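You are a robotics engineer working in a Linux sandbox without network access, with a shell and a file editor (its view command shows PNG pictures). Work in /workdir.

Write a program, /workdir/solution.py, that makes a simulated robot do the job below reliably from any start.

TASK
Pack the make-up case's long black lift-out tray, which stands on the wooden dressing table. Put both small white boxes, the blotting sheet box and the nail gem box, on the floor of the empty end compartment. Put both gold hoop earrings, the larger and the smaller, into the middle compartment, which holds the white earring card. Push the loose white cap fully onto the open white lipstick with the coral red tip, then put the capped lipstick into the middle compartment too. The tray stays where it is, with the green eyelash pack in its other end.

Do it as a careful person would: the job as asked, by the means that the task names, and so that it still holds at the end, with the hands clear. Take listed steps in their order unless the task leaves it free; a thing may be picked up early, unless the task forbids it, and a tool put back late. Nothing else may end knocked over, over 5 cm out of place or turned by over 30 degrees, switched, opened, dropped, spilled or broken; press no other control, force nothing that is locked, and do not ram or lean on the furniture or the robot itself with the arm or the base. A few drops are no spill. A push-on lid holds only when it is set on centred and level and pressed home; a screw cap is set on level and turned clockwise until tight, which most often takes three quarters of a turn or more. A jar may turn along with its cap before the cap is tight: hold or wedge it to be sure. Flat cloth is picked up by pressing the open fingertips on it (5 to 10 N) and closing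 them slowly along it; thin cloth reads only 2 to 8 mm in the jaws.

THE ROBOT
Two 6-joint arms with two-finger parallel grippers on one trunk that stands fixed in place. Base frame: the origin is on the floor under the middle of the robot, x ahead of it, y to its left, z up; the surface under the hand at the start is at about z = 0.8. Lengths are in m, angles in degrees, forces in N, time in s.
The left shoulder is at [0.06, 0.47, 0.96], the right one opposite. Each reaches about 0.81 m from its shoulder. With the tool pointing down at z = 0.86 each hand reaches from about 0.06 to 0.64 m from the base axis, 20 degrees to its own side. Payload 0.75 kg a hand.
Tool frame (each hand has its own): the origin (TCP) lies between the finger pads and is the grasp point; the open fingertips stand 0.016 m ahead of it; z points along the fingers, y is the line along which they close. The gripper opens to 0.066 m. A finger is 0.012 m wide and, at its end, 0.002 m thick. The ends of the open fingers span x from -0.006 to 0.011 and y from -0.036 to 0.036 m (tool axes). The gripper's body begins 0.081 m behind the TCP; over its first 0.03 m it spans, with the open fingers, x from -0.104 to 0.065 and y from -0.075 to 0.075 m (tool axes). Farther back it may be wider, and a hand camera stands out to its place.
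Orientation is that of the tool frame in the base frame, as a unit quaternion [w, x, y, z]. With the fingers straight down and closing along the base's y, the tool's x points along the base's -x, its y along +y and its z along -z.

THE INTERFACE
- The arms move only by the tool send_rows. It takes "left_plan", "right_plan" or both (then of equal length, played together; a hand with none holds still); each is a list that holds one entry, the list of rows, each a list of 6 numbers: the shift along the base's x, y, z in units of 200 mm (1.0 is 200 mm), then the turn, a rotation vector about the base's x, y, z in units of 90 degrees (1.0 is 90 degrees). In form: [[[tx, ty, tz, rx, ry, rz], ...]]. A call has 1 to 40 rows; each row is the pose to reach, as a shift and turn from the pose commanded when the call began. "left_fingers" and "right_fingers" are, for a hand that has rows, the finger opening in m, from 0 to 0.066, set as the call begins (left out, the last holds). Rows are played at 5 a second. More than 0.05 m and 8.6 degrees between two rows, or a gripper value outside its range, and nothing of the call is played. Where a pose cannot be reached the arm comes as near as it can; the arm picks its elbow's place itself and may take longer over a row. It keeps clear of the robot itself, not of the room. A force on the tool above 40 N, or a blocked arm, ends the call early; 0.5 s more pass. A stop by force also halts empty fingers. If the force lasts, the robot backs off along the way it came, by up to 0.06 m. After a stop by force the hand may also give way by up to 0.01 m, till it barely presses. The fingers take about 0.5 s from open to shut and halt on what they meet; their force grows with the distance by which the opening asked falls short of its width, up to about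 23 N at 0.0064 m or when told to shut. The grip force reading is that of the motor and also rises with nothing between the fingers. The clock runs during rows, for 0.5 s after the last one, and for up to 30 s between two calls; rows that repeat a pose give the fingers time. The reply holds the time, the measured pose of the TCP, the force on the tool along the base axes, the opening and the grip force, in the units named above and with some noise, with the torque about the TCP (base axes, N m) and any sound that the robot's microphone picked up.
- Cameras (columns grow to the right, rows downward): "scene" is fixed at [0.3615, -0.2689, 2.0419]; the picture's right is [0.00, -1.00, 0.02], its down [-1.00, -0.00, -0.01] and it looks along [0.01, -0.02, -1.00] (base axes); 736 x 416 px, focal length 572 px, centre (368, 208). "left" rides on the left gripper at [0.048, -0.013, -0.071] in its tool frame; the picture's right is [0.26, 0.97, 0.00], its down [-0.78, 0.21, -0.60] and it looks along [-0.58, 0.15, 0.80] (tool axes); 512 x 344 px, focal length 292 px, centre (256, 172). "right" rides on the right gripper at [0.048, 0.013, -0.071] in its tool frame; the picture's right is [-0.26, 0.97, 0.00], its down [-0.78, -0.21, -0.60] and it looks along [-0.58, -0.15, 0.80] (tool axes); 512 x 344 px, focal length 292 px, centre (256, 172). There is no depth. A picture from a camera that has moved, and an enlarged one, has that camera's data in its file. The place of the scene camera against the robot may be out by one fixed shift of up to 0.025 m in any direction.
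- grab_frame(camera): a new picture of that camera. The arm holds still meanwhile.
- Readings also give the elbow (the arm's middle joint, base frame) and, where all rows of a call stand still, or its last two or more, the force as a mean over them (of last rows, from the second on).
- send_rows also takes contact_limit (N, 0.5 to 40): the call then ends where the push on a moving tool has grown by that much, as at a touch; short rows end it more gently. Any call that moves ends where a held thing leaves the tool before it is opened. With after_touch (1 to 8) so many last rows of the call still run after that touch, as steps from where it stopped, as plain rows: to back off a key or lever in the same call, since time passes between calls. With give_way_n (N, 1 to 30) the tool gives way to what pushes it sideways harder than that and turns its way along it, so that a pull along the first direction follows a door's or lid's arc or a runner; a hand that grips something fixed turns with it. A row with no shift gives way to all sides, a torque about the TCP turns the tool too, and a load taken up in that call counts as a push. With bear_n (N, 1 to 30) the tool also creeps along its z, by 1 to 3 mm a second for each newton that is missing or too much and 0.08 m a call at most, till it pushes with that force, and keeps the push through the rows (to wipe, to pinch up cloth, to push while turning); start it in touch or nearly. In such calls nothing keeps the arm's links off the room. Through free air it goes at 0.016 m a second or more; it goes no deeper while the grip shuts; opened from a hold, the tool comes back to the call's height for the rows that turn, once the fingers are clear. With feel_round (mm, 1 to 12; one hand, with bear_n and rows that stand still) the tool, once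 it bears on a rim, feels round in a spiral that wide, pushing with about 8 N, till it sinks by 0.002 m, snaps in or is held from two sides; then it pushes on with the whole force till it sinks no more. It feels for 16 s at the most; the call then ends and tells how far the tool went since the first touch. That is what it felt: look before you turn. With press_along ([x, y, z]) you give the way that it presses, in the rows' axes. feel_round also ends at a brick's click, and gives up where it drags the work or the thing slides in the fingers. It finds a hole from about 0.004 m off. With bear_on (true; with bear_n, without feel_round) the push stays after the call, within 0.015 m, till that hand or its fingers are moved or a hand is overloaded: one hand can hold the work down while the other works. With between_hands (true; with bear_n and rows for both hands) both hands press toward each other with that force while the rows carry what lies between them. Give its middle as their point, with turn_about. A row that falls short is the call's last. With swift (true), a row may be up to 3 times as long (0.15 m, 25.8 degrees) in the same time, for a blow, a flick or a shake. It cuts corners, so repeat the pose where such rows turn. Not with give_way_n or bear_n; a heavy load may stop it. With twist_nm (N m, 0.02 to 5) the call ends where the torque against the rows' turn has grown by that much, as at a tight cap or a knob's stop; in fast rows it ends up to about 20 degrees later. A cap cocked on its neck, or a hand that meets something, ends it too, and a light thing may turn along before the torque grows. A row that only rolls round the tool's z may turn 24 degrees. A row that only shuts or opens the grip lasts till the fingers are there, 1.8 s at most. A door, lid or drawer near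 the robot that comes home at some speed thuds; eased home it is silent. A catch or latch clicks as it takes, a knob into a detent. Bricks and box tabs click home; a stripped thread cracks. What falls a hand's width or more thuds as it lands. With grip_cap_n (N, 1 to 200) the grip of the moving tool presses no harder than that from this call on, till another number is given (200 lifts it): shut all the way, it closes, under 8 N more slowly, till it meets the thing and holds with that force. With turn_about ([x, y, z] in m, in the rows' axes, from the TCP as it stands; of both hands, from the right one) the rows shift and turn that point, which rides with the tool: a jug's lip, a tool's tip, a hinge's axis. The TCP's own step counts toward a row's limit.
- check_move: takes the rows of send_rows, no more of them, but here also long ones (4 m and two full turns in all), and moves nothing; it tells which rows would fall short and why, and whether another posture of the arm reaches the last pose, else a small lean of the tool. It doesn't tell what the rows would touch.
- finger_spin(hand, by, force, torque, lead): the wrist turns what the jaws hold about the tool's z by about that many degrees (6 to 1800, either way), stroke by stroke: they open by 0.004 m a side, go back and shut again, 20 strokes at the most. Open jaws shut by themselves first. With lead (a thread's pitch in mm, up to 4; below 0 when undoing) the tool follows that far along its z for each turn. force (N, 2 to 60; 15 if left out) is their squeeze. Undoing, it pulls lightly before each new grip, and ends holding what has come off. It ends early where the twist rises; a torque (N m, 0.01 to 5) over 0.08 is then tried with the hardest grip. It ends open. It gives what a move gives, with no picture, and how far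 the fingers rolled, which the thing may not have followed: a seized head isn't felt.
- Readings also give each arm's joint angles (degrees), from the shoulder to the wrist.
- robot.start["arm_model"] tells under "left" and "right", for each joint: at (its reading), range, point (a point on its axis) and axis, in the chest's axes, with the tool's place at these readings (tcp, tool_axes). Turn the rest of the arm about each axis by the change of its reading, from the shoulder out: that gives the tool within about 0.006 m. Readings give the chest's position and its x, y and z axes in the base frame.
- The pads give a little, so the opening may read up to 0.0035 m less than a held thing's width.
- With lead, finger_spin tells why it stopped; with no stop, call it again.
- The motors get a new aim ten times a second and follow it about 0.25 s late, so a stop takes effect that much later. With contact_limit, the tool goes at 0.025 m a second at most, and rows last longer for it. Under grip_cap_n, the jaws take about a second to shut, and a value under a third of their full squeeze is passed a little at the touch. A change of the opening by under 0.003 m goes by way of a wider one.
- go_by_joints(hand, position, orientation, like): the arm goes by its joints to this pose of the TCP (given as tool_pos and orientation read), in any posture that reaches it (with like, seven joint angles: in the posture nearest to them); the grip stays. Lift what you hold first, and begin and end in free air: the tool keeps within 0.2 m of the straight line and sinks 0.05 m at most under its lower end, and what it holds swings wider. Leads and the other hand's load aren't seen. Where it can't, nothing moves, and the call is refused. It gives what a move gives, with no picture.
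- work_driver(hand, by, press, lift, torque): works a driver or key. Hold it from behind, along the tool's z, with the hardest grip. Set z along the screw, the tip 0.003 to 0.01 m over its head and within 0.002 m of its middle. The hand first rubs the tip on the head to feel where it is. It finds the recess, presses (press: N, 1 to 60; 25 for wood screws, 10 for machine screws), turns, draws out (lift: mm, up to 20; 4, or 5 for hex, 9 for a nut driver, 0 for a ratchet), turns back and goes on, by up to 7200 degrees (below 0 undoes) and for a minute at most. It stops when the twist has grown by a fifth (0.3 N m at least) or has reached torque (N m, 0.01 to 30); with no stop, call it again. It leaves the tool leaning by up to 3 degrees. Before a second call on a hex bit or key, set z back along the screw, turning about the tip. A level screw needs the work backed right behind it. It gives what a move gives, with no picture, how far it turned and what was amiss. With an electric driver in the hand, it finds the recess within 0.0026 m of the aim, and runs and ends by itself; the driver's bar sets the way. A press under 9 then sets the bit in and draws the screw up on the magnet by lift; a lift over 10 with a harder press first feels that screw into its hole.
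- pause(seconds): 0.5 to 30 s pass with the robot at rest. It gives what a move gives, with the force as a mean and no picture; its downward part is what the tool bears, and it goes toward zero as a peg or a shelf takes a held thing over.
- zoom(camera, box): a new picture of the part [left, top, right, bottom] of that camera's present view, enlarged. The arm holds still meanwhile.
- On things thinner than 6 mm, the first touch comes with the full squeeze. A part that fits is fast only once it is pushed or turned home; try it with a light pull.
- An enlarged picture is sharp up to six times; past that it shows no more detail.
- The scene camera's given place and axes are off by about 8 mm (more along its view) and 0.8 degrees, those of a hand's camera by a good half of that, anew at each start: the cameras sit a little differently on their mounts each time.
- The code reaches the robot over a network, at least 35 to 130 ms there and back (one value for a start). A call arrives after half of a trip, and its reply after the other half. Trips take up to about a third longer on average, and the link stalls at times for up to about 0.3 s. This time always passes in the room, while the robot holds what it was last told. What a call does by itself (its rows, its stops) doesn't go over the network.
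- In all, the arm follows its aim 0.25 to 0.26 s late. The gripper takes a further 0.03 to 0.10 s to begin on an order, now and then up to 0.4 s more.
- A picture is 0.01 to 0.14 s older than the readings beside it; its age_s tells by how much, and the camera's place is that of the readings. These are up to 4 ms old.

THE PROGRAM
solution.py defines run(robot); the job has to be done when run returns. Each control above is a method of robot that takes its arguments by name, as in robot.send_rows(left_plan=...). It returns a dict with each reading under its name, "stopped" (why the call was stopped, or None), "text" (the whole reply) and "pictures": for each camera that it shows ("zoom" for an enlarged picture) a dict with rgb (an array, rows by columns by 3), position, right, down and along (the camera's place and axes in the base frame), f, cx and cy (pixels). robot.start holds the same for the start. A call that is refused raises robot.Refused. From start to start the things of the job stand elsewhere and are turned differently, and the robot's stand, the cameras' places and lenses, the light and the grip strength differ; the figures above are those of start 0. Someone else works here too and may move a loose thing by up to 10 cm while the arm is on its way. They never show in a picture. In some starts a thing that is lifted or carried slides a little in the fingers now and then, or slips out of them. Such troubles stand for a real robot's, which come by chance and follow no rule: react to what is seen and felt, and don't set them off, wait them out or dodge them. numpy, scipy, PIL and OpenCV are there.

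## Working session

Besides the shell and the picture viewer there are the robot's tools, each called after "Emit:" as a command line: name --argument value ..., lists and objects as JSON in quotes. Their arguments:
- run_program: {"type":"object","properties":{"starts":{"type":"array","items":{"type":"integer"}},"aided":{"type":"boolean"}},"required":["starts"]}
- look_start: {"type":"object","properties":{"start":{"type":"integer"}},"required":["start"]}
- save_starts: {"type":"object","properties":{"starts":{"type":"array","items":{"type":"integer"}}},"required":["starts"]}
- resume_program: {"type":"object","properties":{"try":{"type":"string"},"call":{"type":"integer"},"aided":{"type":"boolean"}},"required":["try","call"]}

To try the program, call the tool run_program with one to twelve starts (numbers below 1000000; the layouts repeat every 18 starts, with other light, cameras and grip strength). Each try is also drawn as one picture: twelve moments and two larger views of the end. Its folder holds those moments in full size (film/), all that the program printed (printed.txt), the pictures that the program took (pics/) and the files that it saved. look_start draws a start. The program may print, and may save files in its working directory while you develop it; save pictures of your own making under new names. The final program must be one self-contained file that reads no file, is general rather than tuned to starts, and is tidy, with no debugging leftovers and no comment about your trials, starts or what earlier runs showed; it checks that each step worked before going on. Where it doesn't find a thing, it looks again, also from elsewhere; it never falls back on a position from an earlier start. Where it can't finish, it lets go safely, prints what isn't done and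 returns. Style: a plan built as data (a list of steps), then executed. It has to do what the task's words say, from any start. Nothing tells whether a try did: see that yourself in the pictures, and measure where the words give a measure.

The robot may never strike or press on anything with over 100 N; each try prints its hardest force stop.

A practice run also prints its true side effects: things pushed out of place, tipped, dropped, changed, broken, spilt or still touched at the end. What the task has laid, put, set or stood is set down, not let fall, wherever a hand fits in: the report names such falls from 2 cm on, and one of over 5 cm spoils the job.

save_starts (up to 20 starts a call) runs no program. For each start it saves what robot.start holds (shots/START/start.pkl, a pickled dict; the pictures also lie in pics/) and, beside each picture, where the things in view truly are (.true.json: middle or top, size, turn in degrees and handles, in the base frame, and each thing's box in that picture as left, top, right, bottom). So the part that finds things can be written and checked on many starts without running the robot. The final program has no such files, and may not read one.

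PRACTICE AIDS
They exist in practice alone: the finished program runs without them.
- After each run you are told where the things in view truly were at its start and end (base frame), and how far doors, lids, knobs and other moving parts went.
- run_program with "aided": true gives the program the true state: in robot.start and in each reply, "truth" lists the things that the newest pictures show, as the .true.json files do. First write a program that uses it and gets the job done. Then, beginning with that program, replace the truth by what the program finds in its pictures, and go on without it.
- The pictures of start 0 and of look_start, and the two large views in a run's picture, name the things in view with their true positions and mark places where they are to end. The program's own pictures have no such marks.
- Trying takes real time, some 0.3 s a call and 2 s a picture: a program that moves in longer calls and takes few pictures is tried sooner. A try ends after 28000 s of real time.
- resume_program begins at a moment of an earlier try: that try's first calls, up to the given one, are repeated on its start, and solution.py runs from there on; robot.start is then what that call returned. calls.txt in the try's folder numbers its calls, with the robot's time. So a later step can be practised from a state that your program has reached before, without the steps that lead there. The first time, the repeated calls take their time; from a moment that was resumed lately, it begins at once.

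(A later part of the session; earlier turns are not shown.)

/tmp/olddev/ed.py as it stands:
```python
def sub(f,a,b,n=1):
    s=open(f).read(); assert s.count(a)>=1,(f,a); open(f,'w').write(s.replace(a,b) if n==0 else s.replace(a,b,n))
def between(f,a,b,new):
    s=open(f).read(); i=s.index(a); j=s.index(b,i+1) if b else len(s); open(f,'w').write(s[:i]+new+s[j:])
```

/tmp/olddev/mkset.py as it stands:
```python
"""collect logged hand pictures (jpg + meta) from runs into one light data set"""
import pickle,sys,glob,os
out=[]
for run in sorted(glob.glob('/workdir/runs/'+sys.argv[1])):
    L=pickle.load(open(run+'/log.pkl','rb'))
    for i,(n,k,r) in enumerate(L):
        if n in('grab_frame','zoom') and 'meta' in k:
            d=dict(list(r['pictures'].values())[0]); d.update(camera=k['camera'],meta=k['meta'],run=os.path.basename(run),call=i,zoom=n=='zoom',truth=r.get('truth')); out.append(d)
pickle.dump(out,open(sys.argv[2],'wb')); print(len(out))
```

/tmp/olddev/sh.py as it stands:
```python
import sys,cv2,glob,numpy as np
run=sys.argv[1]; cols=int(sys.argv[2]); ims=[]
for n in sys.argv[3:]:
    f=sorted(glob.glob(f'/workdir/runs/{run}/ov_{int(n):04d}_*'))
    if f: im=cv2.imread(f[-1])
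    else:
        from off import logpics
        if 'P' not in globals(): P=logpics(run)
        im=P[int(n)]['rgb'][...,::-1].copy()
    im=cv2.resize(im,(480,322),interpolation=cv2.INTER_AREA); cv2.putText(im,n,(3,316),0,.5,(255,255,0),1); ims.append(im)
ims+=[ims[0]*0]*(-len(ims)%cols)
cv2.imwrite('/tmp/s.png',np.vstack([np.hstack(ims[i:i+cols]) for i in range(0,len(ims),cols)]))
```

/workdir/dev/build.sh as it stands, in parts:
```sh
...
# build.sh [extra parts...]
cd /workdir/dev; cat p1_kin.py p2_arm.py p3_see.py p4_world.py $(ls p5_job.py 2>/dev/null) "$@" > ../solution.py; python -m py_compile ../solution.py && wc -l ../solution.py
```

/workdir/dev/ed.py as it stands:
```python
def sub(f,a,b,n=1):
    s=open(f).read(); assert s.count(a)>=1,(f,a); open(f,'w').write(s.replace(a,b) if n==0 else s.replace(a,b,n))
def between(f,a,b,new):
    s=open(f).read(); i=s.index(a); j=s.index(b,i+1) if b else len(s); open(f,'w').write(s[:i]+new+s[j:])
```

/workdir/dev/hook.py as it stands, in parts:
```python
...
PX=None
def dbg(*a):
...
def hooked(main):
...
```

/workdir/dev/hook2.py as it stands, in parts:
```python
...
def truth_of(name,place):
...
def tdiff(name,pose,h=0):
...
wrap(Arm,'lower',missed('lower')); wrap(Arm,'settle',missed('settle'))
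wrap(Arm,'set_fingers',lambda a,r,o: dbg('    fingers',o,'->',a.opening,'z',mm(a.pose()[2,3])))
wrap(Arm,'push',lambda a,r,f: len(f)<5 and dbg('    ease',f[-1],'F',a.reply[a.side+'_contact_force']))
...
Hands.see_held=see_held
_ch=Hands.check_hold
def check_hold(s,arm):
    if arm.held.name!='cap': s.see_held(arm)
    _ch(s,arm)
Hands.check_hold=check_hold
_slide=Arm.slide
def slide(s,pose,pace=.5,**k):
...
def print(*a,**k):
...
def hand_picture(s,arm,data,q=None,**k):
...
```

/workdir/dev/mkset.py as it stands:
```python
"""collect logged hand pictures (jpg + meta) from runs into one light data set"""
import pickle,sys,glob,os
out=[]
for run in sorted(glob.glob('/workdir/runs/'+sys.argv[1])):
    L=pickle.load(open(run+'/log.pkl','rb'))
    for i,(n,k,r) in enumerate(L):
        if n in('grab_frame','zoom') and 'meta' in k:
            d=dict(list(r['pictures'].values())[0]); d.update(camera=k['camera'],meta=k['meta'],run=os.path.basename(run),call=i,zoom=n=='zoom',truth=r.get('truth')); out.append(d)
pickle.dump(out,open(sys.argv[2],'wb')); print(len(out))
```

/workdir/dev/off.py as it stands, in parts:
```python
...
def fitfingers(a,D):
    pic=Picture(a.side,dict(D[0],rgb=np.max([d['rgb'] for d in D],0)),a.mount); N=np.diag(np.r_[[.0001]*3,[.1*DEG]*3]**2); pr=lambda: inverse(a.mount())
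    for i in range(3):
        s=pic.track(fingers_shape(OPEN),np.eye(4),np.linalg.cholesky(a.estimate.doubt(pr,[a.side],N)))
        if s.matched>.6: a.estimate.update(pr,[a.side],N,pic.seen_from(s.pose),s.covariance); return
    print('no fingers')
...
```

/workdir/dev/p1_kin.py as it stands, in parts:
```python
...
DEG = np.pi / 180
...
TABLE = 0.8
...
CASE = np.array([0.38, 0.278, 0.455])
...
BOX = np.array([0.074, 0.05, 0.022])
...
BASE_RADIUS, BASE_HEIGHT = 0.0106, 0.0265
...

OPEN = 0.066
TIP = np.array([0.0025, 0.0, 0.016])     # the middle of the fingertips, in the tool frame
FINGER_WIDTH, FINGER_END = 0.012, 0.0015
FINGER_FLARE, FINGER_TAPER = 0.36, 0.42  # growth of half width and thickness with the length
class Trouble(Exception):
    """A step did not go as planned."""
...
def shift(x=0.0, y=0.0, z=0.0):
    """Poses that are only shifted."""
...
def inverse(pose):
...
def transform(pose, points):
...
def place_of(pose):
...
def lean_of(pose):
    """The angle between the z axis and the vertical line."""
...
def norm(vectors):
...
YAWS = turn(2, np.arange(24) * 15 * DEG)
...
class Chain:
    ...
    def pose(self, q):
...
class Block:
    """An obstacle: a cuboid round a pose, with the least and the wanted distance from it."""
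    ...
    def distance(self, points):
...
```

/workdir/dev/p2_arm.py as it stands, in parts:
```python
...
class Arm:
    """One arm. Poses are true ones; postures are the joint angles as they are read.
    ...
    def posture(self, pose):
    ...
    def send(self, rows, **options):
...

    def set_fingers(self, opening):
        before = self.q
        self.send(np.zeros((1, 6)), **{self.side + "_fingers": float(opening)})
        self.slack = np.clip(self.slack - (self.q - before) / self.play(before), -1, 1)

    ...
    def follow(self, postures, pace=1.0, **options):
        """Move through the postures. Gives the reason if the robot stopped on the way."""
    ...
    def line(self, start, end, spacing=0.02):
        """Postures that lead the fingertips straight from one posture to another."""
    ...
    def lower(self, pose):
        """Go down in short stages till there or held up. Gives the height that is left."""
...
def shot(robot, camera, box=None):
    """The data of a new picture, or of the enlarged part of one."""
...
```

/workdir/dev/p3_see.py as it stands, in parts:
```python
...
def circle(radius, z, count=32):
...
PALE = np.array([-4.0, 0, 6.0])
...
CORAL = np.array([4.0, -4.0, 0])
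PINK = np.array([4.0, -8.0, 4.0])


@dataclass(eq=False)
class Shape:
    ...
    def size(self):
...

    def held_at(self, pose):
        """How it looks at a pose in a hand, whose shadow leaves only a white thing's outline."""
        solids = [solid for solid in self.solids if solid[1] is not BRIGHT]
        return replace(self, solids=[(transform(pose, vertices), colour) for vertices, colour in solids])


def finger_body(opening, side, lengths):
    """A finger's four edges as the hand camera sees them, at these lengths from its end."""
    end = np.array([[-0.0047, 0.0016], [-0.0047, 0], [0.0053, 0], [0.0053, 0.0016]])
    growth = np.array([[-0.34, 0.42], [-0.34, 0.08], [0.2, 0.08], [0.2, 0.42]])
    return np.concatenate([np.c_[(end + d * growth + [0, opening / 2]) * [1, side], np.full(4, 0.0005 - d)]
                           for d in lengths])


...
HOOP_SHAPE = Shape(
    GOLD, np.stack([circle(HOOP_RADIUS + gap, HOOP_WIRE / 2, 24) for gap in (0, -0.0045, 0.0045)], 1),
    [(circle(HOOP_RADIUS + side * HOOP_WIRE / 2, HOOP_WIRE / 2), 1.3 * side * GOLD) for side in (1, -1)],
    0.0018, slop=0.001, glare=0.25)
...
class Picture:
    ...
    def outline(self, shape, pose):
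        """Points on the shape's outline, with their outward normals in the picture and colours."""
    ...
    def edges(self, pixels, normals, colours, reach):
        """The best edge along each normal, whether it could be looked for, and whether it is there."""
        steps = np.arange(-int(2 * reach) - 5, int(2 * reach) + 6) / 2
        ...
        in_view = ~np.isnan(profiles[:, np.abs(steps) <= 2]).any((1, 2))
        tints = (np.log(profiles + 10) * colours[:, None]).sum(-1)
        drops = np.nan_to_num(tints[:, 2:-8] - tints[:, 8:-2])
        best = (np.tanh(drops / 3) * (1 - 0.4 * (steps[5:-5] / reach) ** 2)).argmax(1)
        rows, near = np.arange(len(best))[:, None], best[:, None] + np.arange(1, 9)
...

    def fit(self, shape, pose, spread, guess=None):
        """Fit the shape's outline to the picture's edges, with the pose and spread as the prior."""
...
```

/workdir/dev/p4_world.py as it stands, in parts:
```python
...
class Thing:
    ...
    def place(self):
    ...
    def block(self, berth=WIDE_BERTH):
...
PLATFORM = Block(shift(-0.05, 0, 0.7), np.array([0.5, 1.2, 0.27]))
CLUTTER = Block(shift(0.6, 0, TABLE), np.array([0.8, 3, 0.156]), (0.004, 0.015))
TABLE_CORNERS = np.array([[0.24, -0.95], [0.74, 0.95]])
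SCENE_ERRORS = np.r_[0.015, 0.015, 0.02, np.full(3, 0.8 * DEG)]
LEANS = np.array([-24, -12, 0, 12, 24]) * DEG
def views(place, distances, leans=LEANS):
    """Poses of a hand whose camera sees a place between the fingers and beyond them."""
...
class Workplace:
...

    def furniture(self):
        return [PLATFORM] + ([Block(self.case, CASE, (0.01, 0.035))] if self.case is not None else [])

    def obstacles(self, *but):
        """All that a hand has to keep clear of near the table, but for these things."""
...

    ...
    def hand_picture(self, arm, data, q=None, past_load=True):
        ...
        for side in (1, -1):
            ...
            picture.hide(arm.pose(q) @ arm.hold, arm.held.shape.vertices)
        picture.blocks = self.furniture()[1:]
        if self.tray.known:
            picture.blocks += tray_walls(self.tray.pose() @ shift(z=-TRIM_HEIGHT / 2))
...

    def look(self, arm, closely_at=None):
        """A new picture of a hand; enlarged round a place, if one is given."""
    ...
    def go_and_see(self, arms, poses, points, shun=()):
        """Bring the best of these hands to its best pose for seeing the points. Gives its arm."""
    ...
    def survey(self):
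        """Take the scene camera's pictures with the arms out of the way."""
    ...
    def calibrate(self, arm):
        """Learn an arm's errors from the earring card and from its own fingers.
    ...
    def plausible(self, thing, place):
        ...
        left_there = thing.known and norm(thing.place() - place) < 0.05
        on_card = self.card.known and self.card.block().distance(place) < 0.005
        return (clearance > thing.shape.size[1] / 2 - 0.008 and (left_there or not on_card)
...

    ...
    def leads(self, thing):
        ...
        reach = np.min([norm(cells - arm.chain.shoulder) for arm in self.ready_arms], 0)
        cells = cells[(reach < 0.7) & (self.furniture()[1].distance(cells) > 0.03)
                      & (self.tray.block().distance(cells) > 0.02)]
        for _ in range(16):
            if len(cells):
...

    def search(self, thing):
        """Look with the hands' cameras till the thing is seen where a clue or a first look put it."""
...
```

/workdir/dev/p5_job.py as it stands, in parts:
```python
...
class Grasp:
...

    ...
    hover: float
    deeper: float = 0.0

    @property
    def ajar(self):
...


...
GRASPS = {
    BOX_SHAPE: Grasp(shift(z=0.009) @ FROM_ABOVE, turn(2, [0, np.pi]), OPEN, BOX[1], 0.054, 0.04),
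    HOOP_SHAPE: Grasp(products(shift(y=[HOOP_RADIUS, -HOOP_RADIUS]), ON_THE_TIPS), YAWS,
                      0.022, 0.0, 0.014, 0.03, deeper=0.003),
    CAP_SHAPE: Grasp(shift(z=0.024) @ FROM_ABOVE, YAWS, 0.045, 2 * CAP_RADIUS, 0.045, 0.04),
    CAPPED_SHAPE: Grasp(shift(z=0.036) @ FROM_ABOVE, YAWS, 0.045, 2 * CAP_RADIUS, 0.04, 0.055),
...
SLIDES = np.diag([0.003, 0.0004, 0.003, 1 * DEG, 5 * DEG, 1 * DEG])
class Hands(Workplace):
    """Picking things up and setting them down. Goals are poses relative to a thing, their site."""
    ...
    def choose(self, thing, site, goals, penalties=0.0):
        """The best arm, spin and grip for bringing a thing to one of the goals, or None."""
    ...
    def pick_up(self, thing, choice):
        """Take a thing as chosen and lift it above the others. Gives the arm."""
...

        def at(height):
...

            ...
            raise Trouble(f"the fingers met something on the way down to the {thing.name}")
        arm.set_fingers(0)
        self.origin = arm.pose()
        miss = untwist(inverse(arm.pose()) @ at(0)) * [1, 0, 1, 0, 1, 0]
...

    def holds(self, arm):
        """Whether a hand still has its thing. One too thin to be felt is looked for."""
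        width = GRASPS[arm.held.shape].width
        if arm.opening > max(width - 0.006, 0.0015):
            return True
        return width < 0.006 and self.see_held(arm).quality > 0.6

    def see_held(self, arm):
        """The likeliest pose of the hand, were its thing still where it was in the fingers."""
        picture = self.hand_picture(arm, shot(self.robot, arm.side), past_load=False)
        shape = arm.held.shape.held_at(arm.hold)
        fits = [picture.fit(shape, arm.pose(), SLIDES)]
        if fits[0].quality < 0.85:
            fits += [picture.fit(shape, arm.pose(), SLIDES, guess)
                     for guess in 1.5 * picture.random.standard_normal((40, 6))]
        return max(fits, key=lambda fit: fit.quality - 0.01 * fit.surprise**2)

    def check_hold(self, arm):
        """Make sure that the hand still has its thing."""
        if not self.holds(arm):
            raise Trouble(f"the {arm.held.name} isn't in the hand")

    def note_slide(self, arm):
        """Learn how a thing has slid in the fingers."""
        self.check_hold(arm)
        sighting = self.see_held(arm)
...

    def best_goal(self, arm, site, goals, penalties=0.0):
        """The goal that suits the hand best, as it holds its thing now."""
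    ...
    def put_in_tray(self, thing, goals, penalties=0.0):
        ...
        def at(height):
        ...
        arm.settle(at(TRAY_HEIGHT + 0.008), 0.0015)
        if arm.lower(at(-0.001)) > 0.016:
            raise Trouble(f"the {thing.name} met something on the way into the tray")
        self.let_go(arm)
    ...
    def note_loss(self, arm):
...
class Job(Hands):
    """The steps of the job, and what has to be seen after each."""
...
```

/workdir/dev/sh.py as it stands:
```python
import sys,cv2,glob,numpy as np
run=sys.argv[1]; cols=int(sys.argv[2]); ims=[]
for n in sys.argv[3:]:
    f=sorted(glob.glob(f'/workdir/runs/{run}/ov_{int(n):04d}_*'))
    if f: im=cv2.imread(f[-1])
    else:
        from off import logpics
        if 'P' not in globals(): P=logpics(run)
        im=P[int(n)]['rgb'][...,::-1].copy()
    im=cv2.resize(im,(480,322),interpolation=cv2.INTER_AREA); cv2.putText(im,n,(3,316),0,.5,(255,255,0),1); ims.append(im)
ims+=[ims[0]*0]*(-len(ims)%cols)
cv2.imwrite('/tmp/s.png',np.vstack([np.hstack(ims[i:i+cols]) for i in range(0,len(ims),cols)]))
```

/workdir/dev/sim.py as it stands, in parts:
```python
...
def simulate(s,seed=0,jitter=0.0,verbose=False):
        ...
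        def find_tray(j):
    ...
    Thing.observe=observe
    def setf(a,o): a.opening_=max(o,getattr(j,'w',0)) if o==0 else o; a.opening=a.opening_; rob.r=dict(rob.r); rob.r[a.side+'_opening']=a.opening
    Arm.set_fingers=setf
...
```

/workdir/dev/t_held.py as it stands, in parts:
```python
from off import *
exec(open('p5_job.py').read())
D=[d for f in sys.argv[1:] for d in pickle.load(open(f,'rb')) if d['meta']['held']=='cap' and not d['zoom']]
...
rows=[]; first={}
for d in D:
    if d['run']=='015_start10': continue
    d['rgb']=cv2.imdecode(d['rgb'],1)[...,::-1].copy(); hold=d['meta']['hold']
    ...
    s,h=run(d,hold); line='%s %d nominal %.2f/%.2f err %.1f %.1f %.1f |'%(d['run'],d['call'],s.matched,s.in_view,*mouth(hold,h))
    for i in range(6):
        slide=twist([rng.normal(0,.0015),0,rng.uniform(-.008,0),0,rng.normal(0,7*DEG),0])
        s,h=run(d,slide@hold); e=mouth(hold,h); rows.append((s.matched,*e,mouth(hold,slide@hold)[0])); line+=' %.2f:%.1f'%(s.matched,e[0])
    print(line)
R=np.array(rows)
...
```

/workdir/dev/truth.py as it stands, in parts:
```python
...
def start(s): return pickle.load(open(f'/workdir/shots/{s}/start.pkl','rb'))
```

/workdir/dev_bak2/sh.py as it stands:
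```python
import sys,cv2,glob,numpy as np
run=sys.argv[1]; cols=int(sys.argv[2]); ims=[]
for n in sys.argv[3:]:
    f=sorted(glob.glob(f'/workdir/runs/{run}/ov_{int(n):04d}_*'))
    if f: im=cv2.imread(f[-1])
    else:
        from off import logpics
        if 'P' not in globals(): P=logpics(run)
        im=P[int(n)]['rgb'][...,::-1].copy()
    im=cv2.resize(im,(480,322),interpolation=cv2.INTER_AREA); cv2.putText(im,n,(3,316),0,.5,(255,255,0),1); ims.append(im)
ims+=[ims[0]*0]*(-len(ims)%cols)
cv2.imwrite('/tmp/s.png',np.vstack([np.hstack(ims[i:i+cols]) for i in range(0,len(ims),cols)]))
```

```bash
cd /workdir/dev; python mkset.py '016_*' /tmp/set16.pkl; python - <<'E'
from ed import *
sub('p3_see.py','''        tints = (np.log(profiles + 10) * colours[:, None]).sum(-1)
        drops = np.nan_to_num(tints[:, 2:-8] - tints[:, 8:-2])
''','''        changes = np.nan_to_num(np.log((profiles[:, 2:-8] + 10) / (profiles[:, 8:-2] + 10)))
        drops = np.where(colours.any(-1)[:, None], (changes * colours[:, None]).sum(-1),
                         ANY_CHANGE * norm(changes))
''')
sub('p3_see.py','''PINK = np.array([4.0, -8.0, 4.0])
''','''PINK = np.array([4.0, -8.0, 4.0])
UNSURE, ANY_CHANGE = np.zeros(3), 4.0    # where the colour is unsure, any change of it counts
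''')
between('p3_see.py','    def held_at(','def finger_body','''    def held_at(self, pose):
        """How a white thing looks at a pose in a hand, whose shadow leaves only its outline."""
        return replace(self, solids=[(transform(pose, vertices), UNSURE)
                                     for vertices, colour in self.solids if colour is PALE])


''')
sub('t_held.py',"if d['run']=='015_start10': continue","if d['run'] in('015_start10','015_start6') : continue")
sub('t_held.py',"    print(line)","    if s.quality<.85 or max(r[1] for r in rows[-6:])>1.4: print(line[4:])")
sub('t_held.py',"for i in range(6):","for i in range(6):")
E
for w in 3.0 4.0 6.0; do sed -i "s/np.zeros(3), [0-9.]* /np.zeros(3), $w /" p3_see.py; echo W=$w; python t_held.py /tmp/set15.pkl /tmp/set16.pkl | cut -c1-130; done
```

```text
938
W=3.0
start16 360 nominal 0.84/0.52 err 1.2 1.4 0.4 | 0.83:1.2 0.91:5.1 0.83:1.2 0.95:11.0 0.83:1.5 0.85:1.5
start16 393 nominal 0.88/0.52 err 0.7 0.6 1.0 | 0.84:0.7 0.88:0.7 0.86:0.7 0.86:0.7 0.88:0.7 0.79:1.3
start2 235 nominal 0.76/0.54 err 0.2 0.1 0.8 | 0.78:0.5 0.77:0.5 0.80:0.6 0.81:0.6 0.78:0.4 0.78:0.7
start4 256 nominal 1.00/0.55 err 0.1 0.5 0.4 | 1.00:0.0 1.00:0.1 1.00:0.1 0.80:2.0 1.00:0.1 1.00:0.1
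start18 192 nominal 0.79/0.55 err 0.2 0.5 0.7 | 0.79:0.0 0.79:0.1 0.75:0.1 0.79:0.2 0.79:0.1 0.79:0.0
start18 196 nominal 0.68/0.56 err 0.0 0.1 0.3 | 0.69:0.1 0.70:0.3 0.69:0.1 0.69:0.3 0.69:0.2 0.68:0.1
start20 229 nominal 0.73/0.54 err 0.4 1.0 0.7 | 0.75:0.4 0.75:0.4 0.68:0.2 0.71:0.3 0.72:0.4 0.73:0.4
start20 271 nominal 0.71/0.58 err 0.7 0.9 0.2 | 0.72:0.7 0.72:0.7 0.71:0.7 0.70:0.5 0.69:0.6 0.69:0.6
start20 312 nominal 0.72/0.58 err 0.5 4.2 0.3 | 0.71:0.3 0.70:0.4 0.71:0.4 0.71:0.5 0.71:0.3 0.71:0.4
start20 354 nominal 0.81/0.55 err 0.6 0.9 0.4 | 0.80:0.6 0.82:0.6 0.81:0.5 0.80:0.6 0.80:0.5 0.80:0.5
start20 395 nominal 0.77/0.53 err 0.9 0.7 0.2 | 0.77:0.8 0.77:0.6 0.77:0.7 0.79:0.8 0.77:0.7 0.77:0.6
start28 237 nominal 0.86/0.64 err 0.8 0.2 0.4 | 0.86:0.9 0.83:0.7 0.86:1.2 0.88:1.3 0.77:0.5 0.84:0.9
0.5 accepted 1.0 bad>1.5mm 0.014 bad>2.5 0.007 median 0.27 unfixed 2.2
0.6 accepted 1.0 bad>1.5mm 0.014 bad>2.5 0.007 median 0.27 unfixed 2.2
0.7 accepted 0.96 bad>1.5mm 0.015 bad>2.5 0.008 median 0.27 unfixed 2.2
0.8 accepted 0.83 bad>1.5mm 0.013 bad>2.5 0.009 median 0.25 unfixed 2.2
W=4.0
start16 360 nominal 0.85/0.51 err 1.2 1.8 0.6 | 0.98:0.6 0.85:1.2 0.87:1.2 0.95:11.0 0.83:1.4 0.85:1.5
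start16 389 nominal 0.92/0.51 err 0.7 0.2 0.6 | 0.94:0.8 0.94:0.8 0.87:0.9 0.92:0.7 0.93:11.5 0.90:0.7
start16 393 nominal 0.83/0.53 err 1.1 1.7 2.2 | 0.83:1.1 0.86:0.7 0.90:0.7 0.86:0.7 0.90:0.7 0.75:1.5
start2 235 nominal 0.87/0.54 err 0.1 0.1 1.0 | 0.84:0.6 0.87:0.2 0.87:0.7 0.86:0.5 0.85:0.3 0.84:0.7
start4 256 nominal 1.00/0.55 err 0.1 0.5 0.4 | 1.00:0.0 1.00:0.1 1.00:0.1 0.79:1.9 1.00:0.1 1.00:0.1
start18 196 nominal 0.80/0.54 err 0.1 0.2 0.1 | 0.81:0.1 0.81:0.3 0.80:0.1 0.82:0.3 0.81:0.3 0.77:0.1
start20 271 nominal 0.82/0.56 err 0.8 1.0 0.3 | 0.81:0.7 0.82:0.8 0.82:0.7 0.82:0.7 0.82:0.7 0.82:0.7
start20 312 nominal 0.79/0.59 err 0.4 4.2 0.2 | 0.80:0.3 0.79:0.4 0.81:0.4 0.79:0.5 0.83:0.4 0.81:0.5
start28 237 nominal 0.95/0.66 err 0.9 0.1 0.5 | 0.97:0.8 0.95:0.9 0.95:0.8 0.97:0.9 0.97:0.8 0.97:1.5
0.5 accepted 1.0 bad>1.5mm 0.014 bad>2.5 0.007 median 0.27 unfixed 2.2
0.6 accepted 1.0 bad>1.5mm 0.014 bad>2.5 0.007 median 0.27 unfixed 2.2
0.7 accepted 1.0 bad>1.5mm 0.014 bad>2.5 0.007 median 0.27 unfixed 2.2
0.8 accepted 0.98 bad>1.5mm 0.007 bad>2.5 0.007 median 0.27 unfixed 2.2
W=6.0
start16 360 nominal 0.85/0.50 err 1.2 2.0 0.8 | 0.98:10.8 0.89:1.2 0.88:1.2 0.90:1.1 0.87:1.4 0.89:1.5
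start16 389 nominal 0.94/0.51 err 0.7 0.2 0.6 | 0.94:0.8 0.74:1.4 0.94:0.8 0.77:1.4 0.92:0.8 0.90:0.7
start16 423 nominal 0.94/0.52 err 0.8 0.3 0.4 | 0.96:0.9 0.96:0.8 0.98:10.7 0.96:0.8 0.96:0.8 0.96:0.8
start4 256 nominal 1.00/0.55 err 0.1 0.5 0.4 | 1.00:0.0 1.00:0.1 1.00:0.1 0.79:1.9 0.81:1.9 1.00:0.1
start5 218 nominal 1.00/0.55 err 0.0 0.2 0.4 | 1.00:0.0 1.00:0.2 0.63:1.5 1.00:0.1 1.00:0.1 1.00:0.0
start18 196 nominal 0.98/0.54 err 0.1 0.2 0.2 | 0.98:0.1 0.98:0.3 0.95:0.1 0.98:0.3 0.98:0.3 0.74:1.5
start25 209 nominal 1.00/0.54 err 0.0 0.1 0.3 | 1.00:0.4 0.98:0.2 1.00:0.4 0.73:2.4 0.98:0.3 1.00:0.3
start28 237 nominal 0.97/0.66 err 0.9 0.1 0.5 | 0.97:0.8 0.97:0.7 0.97:0.9 0.95:0.5 0.84:3.6 0.97:0.8
0.5 accepted 1.0 bad>1.5mm 0.025 bad>2.5 0.011 median 0.28 unfixed 2.2
0.6 accepted 1.0 bad>1.5mm 0.025 bad>2.5 0.011 median 0.28 unfixed 2.2
0.7 accepted 1.0 bad>1.5mm 0.025 bad>2.5 0.011 median 0.28 unfixed 2.2
0.8 accepted 0.98 bad>1.5mm 0.019 bad>2.5 0.011 median 0.27 unfixed 2.2
```

```bash
cd /workdir/dev; sed -i "s/np.zeros(3), [0-9.]* /np.zeros(3), 4.0 /" p3_see.py; python - <<'E'
from ed import *
sub('p5_job.py','''        fits = [picture.fit(shape, arm.pose(), SLIDES)]
        if fits[0].quality < 0.85:
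            fits += [picture.fit(shape, arm.pose(), SLIDES, guess)
                     for guess in 1.5 * picture.random.standard_normal((40, 6))]
''','''        guesses = np.r_[np.zeros((1, 6)), 1.5 * picture.random.standard_normal((40, 6))]
        fits = [picture.fit(shape, arm.pose(), SLIDES, guess) for guess in guesses]
''')
sub('t_held.py',"if s.quality<.85 or","if s.quality<.7 or float(line.split()[5])>1.15 or")
sub('t_held.py',"range(6):","range(3):"); sub('t_held.py',"rows[-6:]","rows[-3:]")
E
rm -rf /tmp/olddev; mkdir /tmp/olddev; cp *.py /tmp/olddev/; sed -i 's#/workdir/dev#/tmp/olddev#g' /tmp/olddev/off.py; sed -i 's/if colour is PALE\])/if colour is not None])/' /tmp/olddev/p3_see.py
(cd /tmp/olddev; python t_held.py /tmp/set15.pkl /tmp/set16.pkl > /tmp/b.txt) & python t_held.py /tmp/set15.pkl /tmp/set16.pkl | cut -c1-130; wait; echo with disc; cut -c1-130 /tmp/b.txt
```

```text
start16 360 nominal 0.86/0.52 err 1.2 1.4 0.5 | 0.85:1.4 0.95:6.9 0.85:1.2
start28 237 nominal 0.97/0.66 err 0.9 0.1 0.5 | 1.00:0.9 0.97:0.9 0.88:4.7
0.5 accepted 1.0 bad>1.5mm 0.014 bad>2.5 0.014 median 0.29 unfixed 2.0
0.6 accepted 1.0 bad>1.5mm 0.014 bad>2.5 0.014 median 0.29 unfixed 2.0
0.7 accepted 1.0 bad>1.5mm 0.014 bad>2.5 0.014 median 0.29 unfixed 2.0
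0.8 accepted 0.99 bad>1.5mm 0.015 bad>2.5 0.015 median 0.28 unfixed 2.0
with disc
start16 360 nominal 0.88/0.58 err 1.0 0.4 0.9 | 0.97:0.1 0.97:2.4 0.88:1.1
start16 423 nominal 0.86/0.57 err 0.8 0.7 0.5 | 0.88:0.8 0.88:5.6 0.92:1.3
start28 237 nominal 0.98/0.63 err 1.3 0.0 1.0 | 0.98:1.0 0.91:6.4 0.85:3.0
start28 241 nominal 0.98/0.59 err 0.0 0.5 0.2 | 0.98:0.1 0.98:1.1 0.96:4.4
0.5 accepted 1.0 bad>1.5mm 0.036 bad>2.5 0.029 median 0.46 unfixed 2.0
0.6 accepted 1.0 bad>1.5mm 0.036 bad>2.5 0.029 median 0.46 unfixed 2.0
0.7 accepted 1.0 bad>1.5mm 0.036 bad>2.5 0.029 median 0.46 unfixed 2.0
0.8 accepted 0.87 bad>1.5mm 0.042 bad>2.5 0.033 median 0.32 unfixed 2.0
```

```bash
cd /workdir/dev; python - <<'E'
from ed import *
sub('p2_arm.py','''    def set_fingers(self, opening):
        before = self.q
        self.send(np.zeros((1, 6)), **{self.side + "_fingers": float(opening)})
''','''    def set_fingers(self, opening, squeeze=FULL_SQUEEZE):
        before = self.q
        self.send(np.zeros((1, 6)), grip_cap_n=squeeze, **{self.side + "_fingers": float(opening)})
''')
sub('p1_kin.py','OPEN = 0.066\n','OPEN = 0.066\nFULL_SQUEEZE, CARTON_SQUEEZE = 200, 17   # N\n')
sub('p5_job.py','''    deeper: float = 0.0
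''','''    deeper: float = 0.0
    squeeze: float = FULL_SQUEEZE
''')
sub('p5_job.py','OPEN, BOX[1], 0.054, 0.04),','OPEN, BOX[1], 0.054, 0.04,\n                     squeeze=CARTON_SQUEEZE),')
sub('p5_job.py','''        arm.set_fingers(0)
        self.origin''','''        arm.set_fingers(0, grasp.squeeze)
        self.origin''')
between('p5_job.py','    def holds(self, arm):','    def best_goal(','''    def holds(self, arm):
        return arm.opening > max(GRASPS[arm.held.shape].width - 0.007, 0.001)

    def check_hold(self, arm):
        """Make sure that the hand still has its thing."""
        if not self.holds(arm):
            raise Trouble(f"the {arm.held.name} isn't in the hand")

    def see_held(self, arm):
        """The likeliest pose of the hand, were its thing still where it was in the fingers."""
        picture = self.hand_picture(arm, shot(self.robot, arm.side), past_load=False)
        shape = arm.held.shape.held_at(arm.hold)
        guesses = np.r_[np.zeros((1, 6)), 1.5 * picture.random.standard_normal((40, 6))]
        fits = [picture.fit(shape, arm.pose(), SLIDES, guess) for guess in guesses]
        return max(fits, key=lambda fit: fit.quality - 0.01 * fit.surprise**2)

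    def note_slide(self, arm):
        """Learn how a thing has slid in the fingers."""
        self.check_hold(arm)
        sighting = self.see_held(arm)
        if sighting.quality < 0.45:
            raise Trouble(f"the {arm.held.name} isn't in the hand as it was")
        arm.hold = inverse(arm.pose()) @ sighting.pose @ arm.hold

''')
sub('p5_job.py','''        if arm.lower(at(-0.001)) > 0.016:
''','''        height_left = arm.lower(at(-0.001))
        self.check_hold(arm)
        if height_left > 0.016:
''')
sub('p4_world.py','TABLE_CORNERS = np.array([[0.24, -0.95], [0.74, 0.95]])','TABLE_CORNERS = np.array([[0.2, -0.95], [0.74, 0.95]])')
between('p4_world.py','    def furniture(self):','    def obstacles(','''    def case_block(self):
        return Block(self.case, CASE, (0.01, 0.035))

    def furniture(self):
        """The robot's platform, the case, and the bottles and lamps at the back on either side."""
        if self.case is None:
            return [PLATFORM]
        return [PLATFORM, self.case_block()] + [
            Block(self.case @ shift(0.1, side * 0.82, -CASE[2] / 2), np.array([0.4, 0.8, 0.4]))
            for side in (1, -1)]

''')
sub('p4_world.py','''        picture.blocks = self.furniture()[1:]
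        if self.tray.known:''','''        if self.case is not None:
            picture.blocks.append(self.case_block())
        if self.tray.known:''')
sub('p4_world.py','picture.blocks = self.furniture()[1:]','picture.blocks = [self.case_block()]')
sub('p4_world.py','''        cells = cells[(reach < 0.7) & (self.furniture()[1].distance(cells) > 0.03)
                      & (self.tray.block().distance(cells) > 0.02)]
''','''        free = np.min([block.distance(cells) for block in self.furniture()], 0)
        cells = cells[(reach < 0.7) & (free > 0.03)]
''')
sub('p4_world.py','on_card = self.card.known and self.card.block().distance(place) < 0.005','on_card = thing.shape is not HOOP_SHAPE and self.card.known and self.card.block().distance(place) < 0.005')
between('hook2.py','_ch=Hands.check_hold','_slide=Arm.slide','''_ch=Hands.check_hold
def check_hold(s,arm):
    t=truth_of(arm.held.name,place_of(arm.pose())); dbg('  hold',arm.held.name,arm.opening,tdiff(arm.held.name,arm.pose()@arm.hold,arm.held.shape.size[2]/2),'tilt',t and t['tilt'],'vs %.0f'%(lean_of(arm.pose()@arm.hold)/DEG))
    _ch(s,arm)
Hands.check_hold=check_hold
''')
sub('hook2.py',"lambda a,r,o: dbg('    fingers',o,'->',a.opening,","lambda a,r,o,*q: dbg('    fingers',o,'->',a.opening,a.reply[a.side+'_finger_force'],")
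sub('sim.py','def setf(a,o):','def setf(a,o,*q):')
E
grep -n "near = block" p1_kin.py
cat > x_drop.py <<'E'

def experiment(robot):
    job=Job(robot); job.find_tray(); arm=job.arms[1]; job.calibrate(arm); cap,lip=job.things['cap'],job.things['lipstick']
    rng=np.random.default_rng(int(abs(robot.start['left_tool_pos'][0])*1e4)+int(abs(robot.start['right_contact_force'][0])*10))
    job.search(lip); job.search(cap)
    for i in range(4):
        job.pick_up(cap,job.choose(cap,lip,shift(z=BASE_HEIGHT)@YAWS))
        goal=shift(*((lip.place()-cap.place())*.5*[1,1,0]))@arm.pose()
        ps=arm.line(arm.q,arm.posture(goal)); arm.follow(ps,1.0,right_fingers=.03); job.note_loss(arm); arm.set_fingers(OPEN); robot.pause(seconds=3); job.look(arm)
        t=PX.T['lipstick cap']; dbg('LANDED',t,'from',cap.place(),arm.sounds)
        if t['tilt']>20 or t['centre'][2]<.7: break
        job.search(cap)
    job.survey(); t=PX.T['lipstick cap']; dbg('LANDED',t); p=np.r_[t['centre'][:2],TABLE]
    if t['centre'][2]<.7: return
    shun=[]
    for k in range(7):
        shun.append(job.go_and_see([arm],views(p,[.12] if k<2 else [.08,.1],LEANS*(1 if k<2 else 1.6)),p+circle(.03,.01,8),shun).q); job.look(arm,None if k<2 else p+[0,0,.01]); dbg('PIC',k,PX.T['lipstick cap']['centre'])
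run=hooked(experiment)
E
./build.sh hook.py hook2.py x_drop.py; cp -r /workdir/dev /workdir/dev_bak3
```

```text
259:        near = block.distance(place_of(hand)) < (0.55 if block.size[2] > 0.1 else 0.17)
1846 ../solution.py
```

Emit:
run_program --starts '[37,38,46]' --aided true

```text
start 37: the program ran to its end; ended at 193 s after 136 calls; force stops 0; side effects: none; picture: runs/017_start37/film.png
truly, at the start (base frame, m): blotting sheet box middle [0.309, 0.293, 0.811], turned 160.0 degrees; lift-out tray card compartment top [0.354, 0.143, 0.803], turned -99.0 degrees; nail gem box middle [0.427, 0.452, 0.811], turned 64.0 degrees; hoop earring middle [0.499, -0.341, 0.802], turned -79.0 degrees; lift-out tray jewellery compartment top [0.335, 0.025, 0.803], turned -99.0 degrees; hoop earring middle [0.526, 0.204, 0.802], turned -97.0 degrees; lipstick middle [0.33, -0.276, 0.833], turned -17.0 degrees; false eyelash pack middle [0.316, -0.093, 0.812], turned -97.0 degrees; lift-out tray middle [0.335, 0.025, 0.826], turned -99.0 degrees; earring card middle [0.363, 0.021, 0.803], turned -85.0 degrees; make-up case left latch middle [0.532, -0.034, 1.267], turned to -0.0 degrees (shut 0.0, open 120.0); make-up case plain lid middle [0.672, -0.129, 1.139], turned to -0.0 degrees (shut 0.0, open 92.0); make-up case handle lid middle [0.672, 0.068, 1.14], turned to -0.0 degrees (shut 0.0, open 92.0); bronzer compact lid middle [0.54, 0.3, 0.813], turned to -0.0 degrees (shut 0.0, open 120.0); bronzer compact middle [0.54, 0.3, 0.804], turned -90.0 degrees; make-up case middle [0.672, -0.032, 0.965], turned 0.0 degrees
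truly, at the end (base frame, m): blotting sheet box middle [0.309, 0.293, 0.811], turned 160.0 degrees; lift-out tray card compartment top [0.354, 0.143, 0.803], turned -99.0 degrees; nail gem box middle [0.427, 0.452, 0.811], turned 64.0 degrees; hoop earring middle [0.499, -0.341, 0.802], turned -79.0 degrees; lift-out tray jewellery compartment top [0.335, 0.025, 0.803], turned -99.0 degrees; hoop earring middle [0.526, 0.204, 0.802], turned -97.0 degrees; lipstick middle [0.33, -0.276, 0.833], turned -17.0 degrees; lipstick cap middle [0.271, -0.199, 0.823], turned -88.0 degrees; false eyelash pack middle [0.316, -0.093, 0.812], turned -97.0 degrees; lift-out tray middle [0.335, 0.025, 0.826], turned -99.0 degrees; earring card middle [0.363, 0.021, 0.803], turned -85.0 degrees; make-up case middle [0.672, -0.032, 0.965], turned 0.0 degrees; make-up case plain lid middle [0.672, -0.129, 1.139], turned to -0.0 degrees (shut 0.0, open 92.0); make-up case left latch middle [0.532, -0.034, 1.267], turned to -0.0 degrees (shut 0.0, open 120.0)
truly, parts that move: make-up case left latch turns from 0 (shut) to 120 (open) degrees: -0 at the start, -0 to -0 on the way, -0 at the end; make-up case plain lid turns from 0 (shut) to 92 (open) degrees: -0 at the start, -0 to -0 on the way, -0 at the end; make-up case handle lid turns from 0 (shut) to 92 (open) degrees: -0 at the start, -0 to -0 on the way, -0 at the end; bronzer compact lid turns from 0 (shut) to 120 (open) degrees: -0 at the start, -0 to -0 on the way, -0 at the end

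start 38: the program ran to its end; ended at 176 s after 127 calls; force stops 0; side effects: none; picture: runs/017_start38/film.png
truly, at the start (base frame, m): blotting sheet box middle [0.294, 0.343, 0.811], turned 87.0 degrees; lift-out tray card compartment top [0.34, 0.146, 0.803], turned -105.0 degrees; nail gem box middle [0.449, 0.287, 0.811], turned -118.0 degrees; hoop earring middle [0.536, -0.309, 0.802], turned 24.0 degrees; lift-out tray jewellery compartment top [0.31, 0.031, 0.803], turned -105.0 degrees; hoop earring middle [0.48, 0.169, 0.802], turned -111.0 degrees; lipstick middle [0.457, -0.236, 0.833], turned -107.0 degrees; lipstick cap middle [0.27, -0.2, 0.823], turned -90.0 degrees; false eyelash pack middle [0.28, -0.084, 0.812], turned -103.0 degrees; lift-out tray middle [0.31, 0.031, 0.826], turned -105.0 degrees; eyeshadow palette lid middle [0.606, -0.092, 1.052], turned to -0.0 degrees (shut 0.0, open 120.0); earring card middle [0.337, 0.024, 0.803], turned -91.0 degrees; make-up case plain lid middle [0.672, -0.129, 1.139], turned to -0.0 degrees (shut 0.0, open 92.0); make-up case middle [0.672, -0.032, 0.965], turned 0.0 degrees; make-up case handle lid middle [0.672, 0.068, 1.14], turned to -0.0 degrees (shut 0.0, open 92.0); bronzer compact lid middle [0.54, 0.3, 0.813], turned to -0.0 degrees (shut 0.0, open 120.0)
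truly, at the end (base frame, m): blotting sheet box middle [0.294, 0.343, 0.811], turned 87.0 degrees; lift-out tray card compartment top [0.34, 0.146, 0.803], turned -105.0 degrees; nail gem box middle [0.449, 0.287, 0.811], turned -118.0 degrees; hoop earring middle [0.536, -0.309, 0.802], turned 24.0 degrees; lift-out tray jewellery compartment top [0.31, 0.031, 0.803], turned -105.0 degrees; hoop earring middle [0.48, 0.169, 0.802], turned -111.0 degrees; lipstick middle [0.457, -0.236, 0.833], turned -107.0 degrees; lipstick cap middle [0.271, -0.194, 0.823], turned -92.0 degrees; false eyelash pack middle [0.28, -0.084, 0.812], turned -103.0 degrees; lift-out tray middle [0.31, 0.031, 0.826], turned -105.0 degrees; earring card middle [0.337, 0.024, 0.803], turned -91.0 degrees; eyeshadow palette lid middle [0.606, -0.092, 1.052], turned to -0.0 degrees (shut 0.0, open 120.0); make-up case middle [0.672, -0.032, 0.965], turned 0.0 degrees
truly, parts that move: eyeshadow palette lid turns from 0 (shut) to 120 (open) degrees: -0 at the start, -0 to -0 on the way, -0 at the end; make-up case plain lid turns from 0 (shut) to 92 (open) degrees: -0 at the start, -0 to -0 on the way, -0 at the end; make-up case handle lid turns from 0 (shut) to 92 (open) degrees: -0 at the start, -0 to -0 on the way, -0 at the end; bronzer compact lid turns from 0 (shut) to 120 (open) degrees: -0 at the start, -0 to -0 on the way, -0 at the end

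start 46: the program ran to its end; ended at 123 s after 93 calls; force stops 0; side effects: none; picture: runs/017_start46/film.png
truly, at the start (base frame, m): blotting sheet box middle [0.33, 0.244, 0.811], turned 31.0 degrees; lift-out tray card compartment top [0.36, 0.038, 0.803], turned -109.0 degrees; nail gem box middle [0.445, 0.191, 0.811], turned -100.0 degrees; hoop earring middle [0.507, -0.386, 0.802], turned -41.0 degrees; lift-out tray jewellery compartment top [0.321, -0.075, 0.803], turned -109.0 degrees; hoop earring middle [0.528, 0.091, 0.802], turned 47.0 degrees; lipstick middle [0.447, -0.303, 0.833], turned -148.0 degrees; lift-out tray middle [0.321, -0.075, 0.826], turned -109.0 degrees; lipstick cap middle [0.27, -0.3, 0.823], turned -90.0 degrees; earring card middle [0.347, -0.084, 0.803], turned -95.0 degrees; false eyelash pack middle [0.282, -0.188, 0.812], turned -107.0 degrees; make-up case left latch middle [0.532, -0.134, 1.267], turned to -0.0 degrees (shut 0.0, open 120.0); bronzer compact lid middle [0.54, 0.2, 0.813], turned to -0.0 degrees (shut 0.0, open 120.0); bronzer compact middle [0.54, 0.2, 0.804], turned -90.0 degrees; make-up case handle lid middle [0.672, -0.032, 1.14], turned to -0.0 degrees (shut 0.0, open 92.0); make-up case plain lid middle [0.672, -0.229, 1.139], turned to -0.0 degrees (shut 0.0, open 92.0)
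truly, at the end (base frame, m): blotting sheet box middle [0.33, 0.244, 0.811], turned 31.0 degrees; lift-out tray card compartment top [0.36, 0.038, 0.803], turned -109.0 degrees; nail gem box middle [0.445, 0.191, 0.811], turned -100.0 degrees; hoop earring middle [0.507, -0.386, 0.802], turned -41.0 degrees; lift-out tray jewellery compartment top [0.321, -0.075, 0.803], turned -109.0 degrees; hoop earring middle [0.528, 0.091, 0.802], turned 47.0 degrees; lipstick middle [0.447, -0.303, 0.833], turned -148.0 degrees; lipstick cap middle [0.259, -0.331, 0.811], turned -26.0 degrees; false eyelash pack middle [0.282, -0.188, 0.812], turned -107.0 degrees; lift-out tray middle [0.321, -0.075, 0.826], turned -109.0 degrees; earring card middle [0.347, -0.084, 0.803], turned -95.0 degrees
truly, parts that move: make-up case left latch turns from 0 (shut) to 120 (open) degrees: -0 at the start, -0 to -0 on the way, -0 at the end; bronzer compact lid turns from 0 (shut) to 120 (open) degrees: -0 at the start, -0 to -0 on the way, -0 at the end; make-up case handle lid turns from 0 (shut) to 92 (open) degrees: -0 at the start, -0 to -0 on the way, -0 at the end; make-up case plain lid turns from 0 (shut) to 92 (open) degrees: -0 at the start, -0 to -0 on the way, -0 at the end
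```

```bash
cd /workdir/dev; grep -hE "LANDED|PIC" ../runs/017_start46/debug.txt | cut -c1-330; grep -hE "LANDED" ../runs/017_start3[78]/debug.txt | grep -o "'centre.*'tilt': [0-9]*" | cut -c1-120; python sh.py 017_start46 4 $(grep -E "PIC" ../runs/017_start46/debug.txt | sed 's/\[\([0-9]*\) .*/\1/')
```

```text
[44 59] LANDED {'name': 'lipstick cap', 'centre': [0.271, -0.3, 0.823], 'size': [0.021, 0.021, 0.047], 'yaw': -90.0, 'tilt': 0, 'foot_top_z': [0.8, 0.847]} from [ 0.36 -0.3   0.8 ] thud
[72 96] LANDED {'name': 'lipstick cap', 'centre': [0.259, -0.331, 0.811], 'size': [0.021, 0.021, 0.047], 'yaw': -26.0, 'tilt': 90, 'foot_top_z': [0.797, 0.825]} from [ 0.36 -0.3   0.8 ] thudthud
[78 99] LANDED {'name': 'lipstick cap', 'centre': [0.259, -0.331, 0.811], 'size': [0.021, 0.021, 0.047], 'yaw': -26.0, 'tilt': 90, 'foot_top_z': [0.797, 0.825]}
[80 103] PIC 0 [0.259, -0.331, 0.811]
[83 110] PIC 1 [0.259, -0.331, 0.811]
[85 112] PIC 2 [0.259, -0.331, 0.811]
[87 115] PIC 3 [0.259, -0.331, 0.811]
[89 118] PIC 4 [0.259, -0.331, 0.811]
[91 119] PIC 5 [0.259, -0.331, 0.811]
[93 122] PIC 6 [0.259, -0.331, 0.811]
'centre': [0.27, -0.2, 0.823], 'size': [0.021, 0.021, 0.047], 'yaw': -90.0, 'tilt': 0
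'centre': [0.271, -0.201, 0.823], 'size': [0.021, 0.021, 0.047], 'yaw': -89.0, 'tilt': 0
'centre': [0.272, -0.201, 0.823], 'size': [0.021, 0.021, 0.047], 'yaw': -88.0, 'tilt': 0
'centre': [0.271, -0.199, 0.823], 'size': [0.021, 0.021, 0.047], 'yaw': -88.0, 'tilt': 0
'centre': [0.271, -0.199, 0.823], 'size': [0.021, 0.021, 0.047], 'yaw': -88.0, 'tilt': 0
'centre': [0.269, -0.197, 0.823], 'size': [0.021, 0.021, 0.047], 'yaw': -91.0, 'tilt': 0
'centre': [0.271, -0.197, 0.823], 'size': [0.021, 0.021, 0.047], 'yaw': -92.0, 'tilt': 0
'centre': [0.271, -0.196, 0.823], 'size': [0.021, 0.021, 0.047], 'yaw': -92.0, 'tilt': 0
'centre': [0.271, -0.194, 0.823], 'size': [0.021, 0.021, 0.047], 'yaw': -92.0, 'tilt': 0
'centre': [0.271, -0.194, 0.823], 'size': [0.021, 0.021, 0.047], 'yaw': -92.0, 'tilt': 0
```

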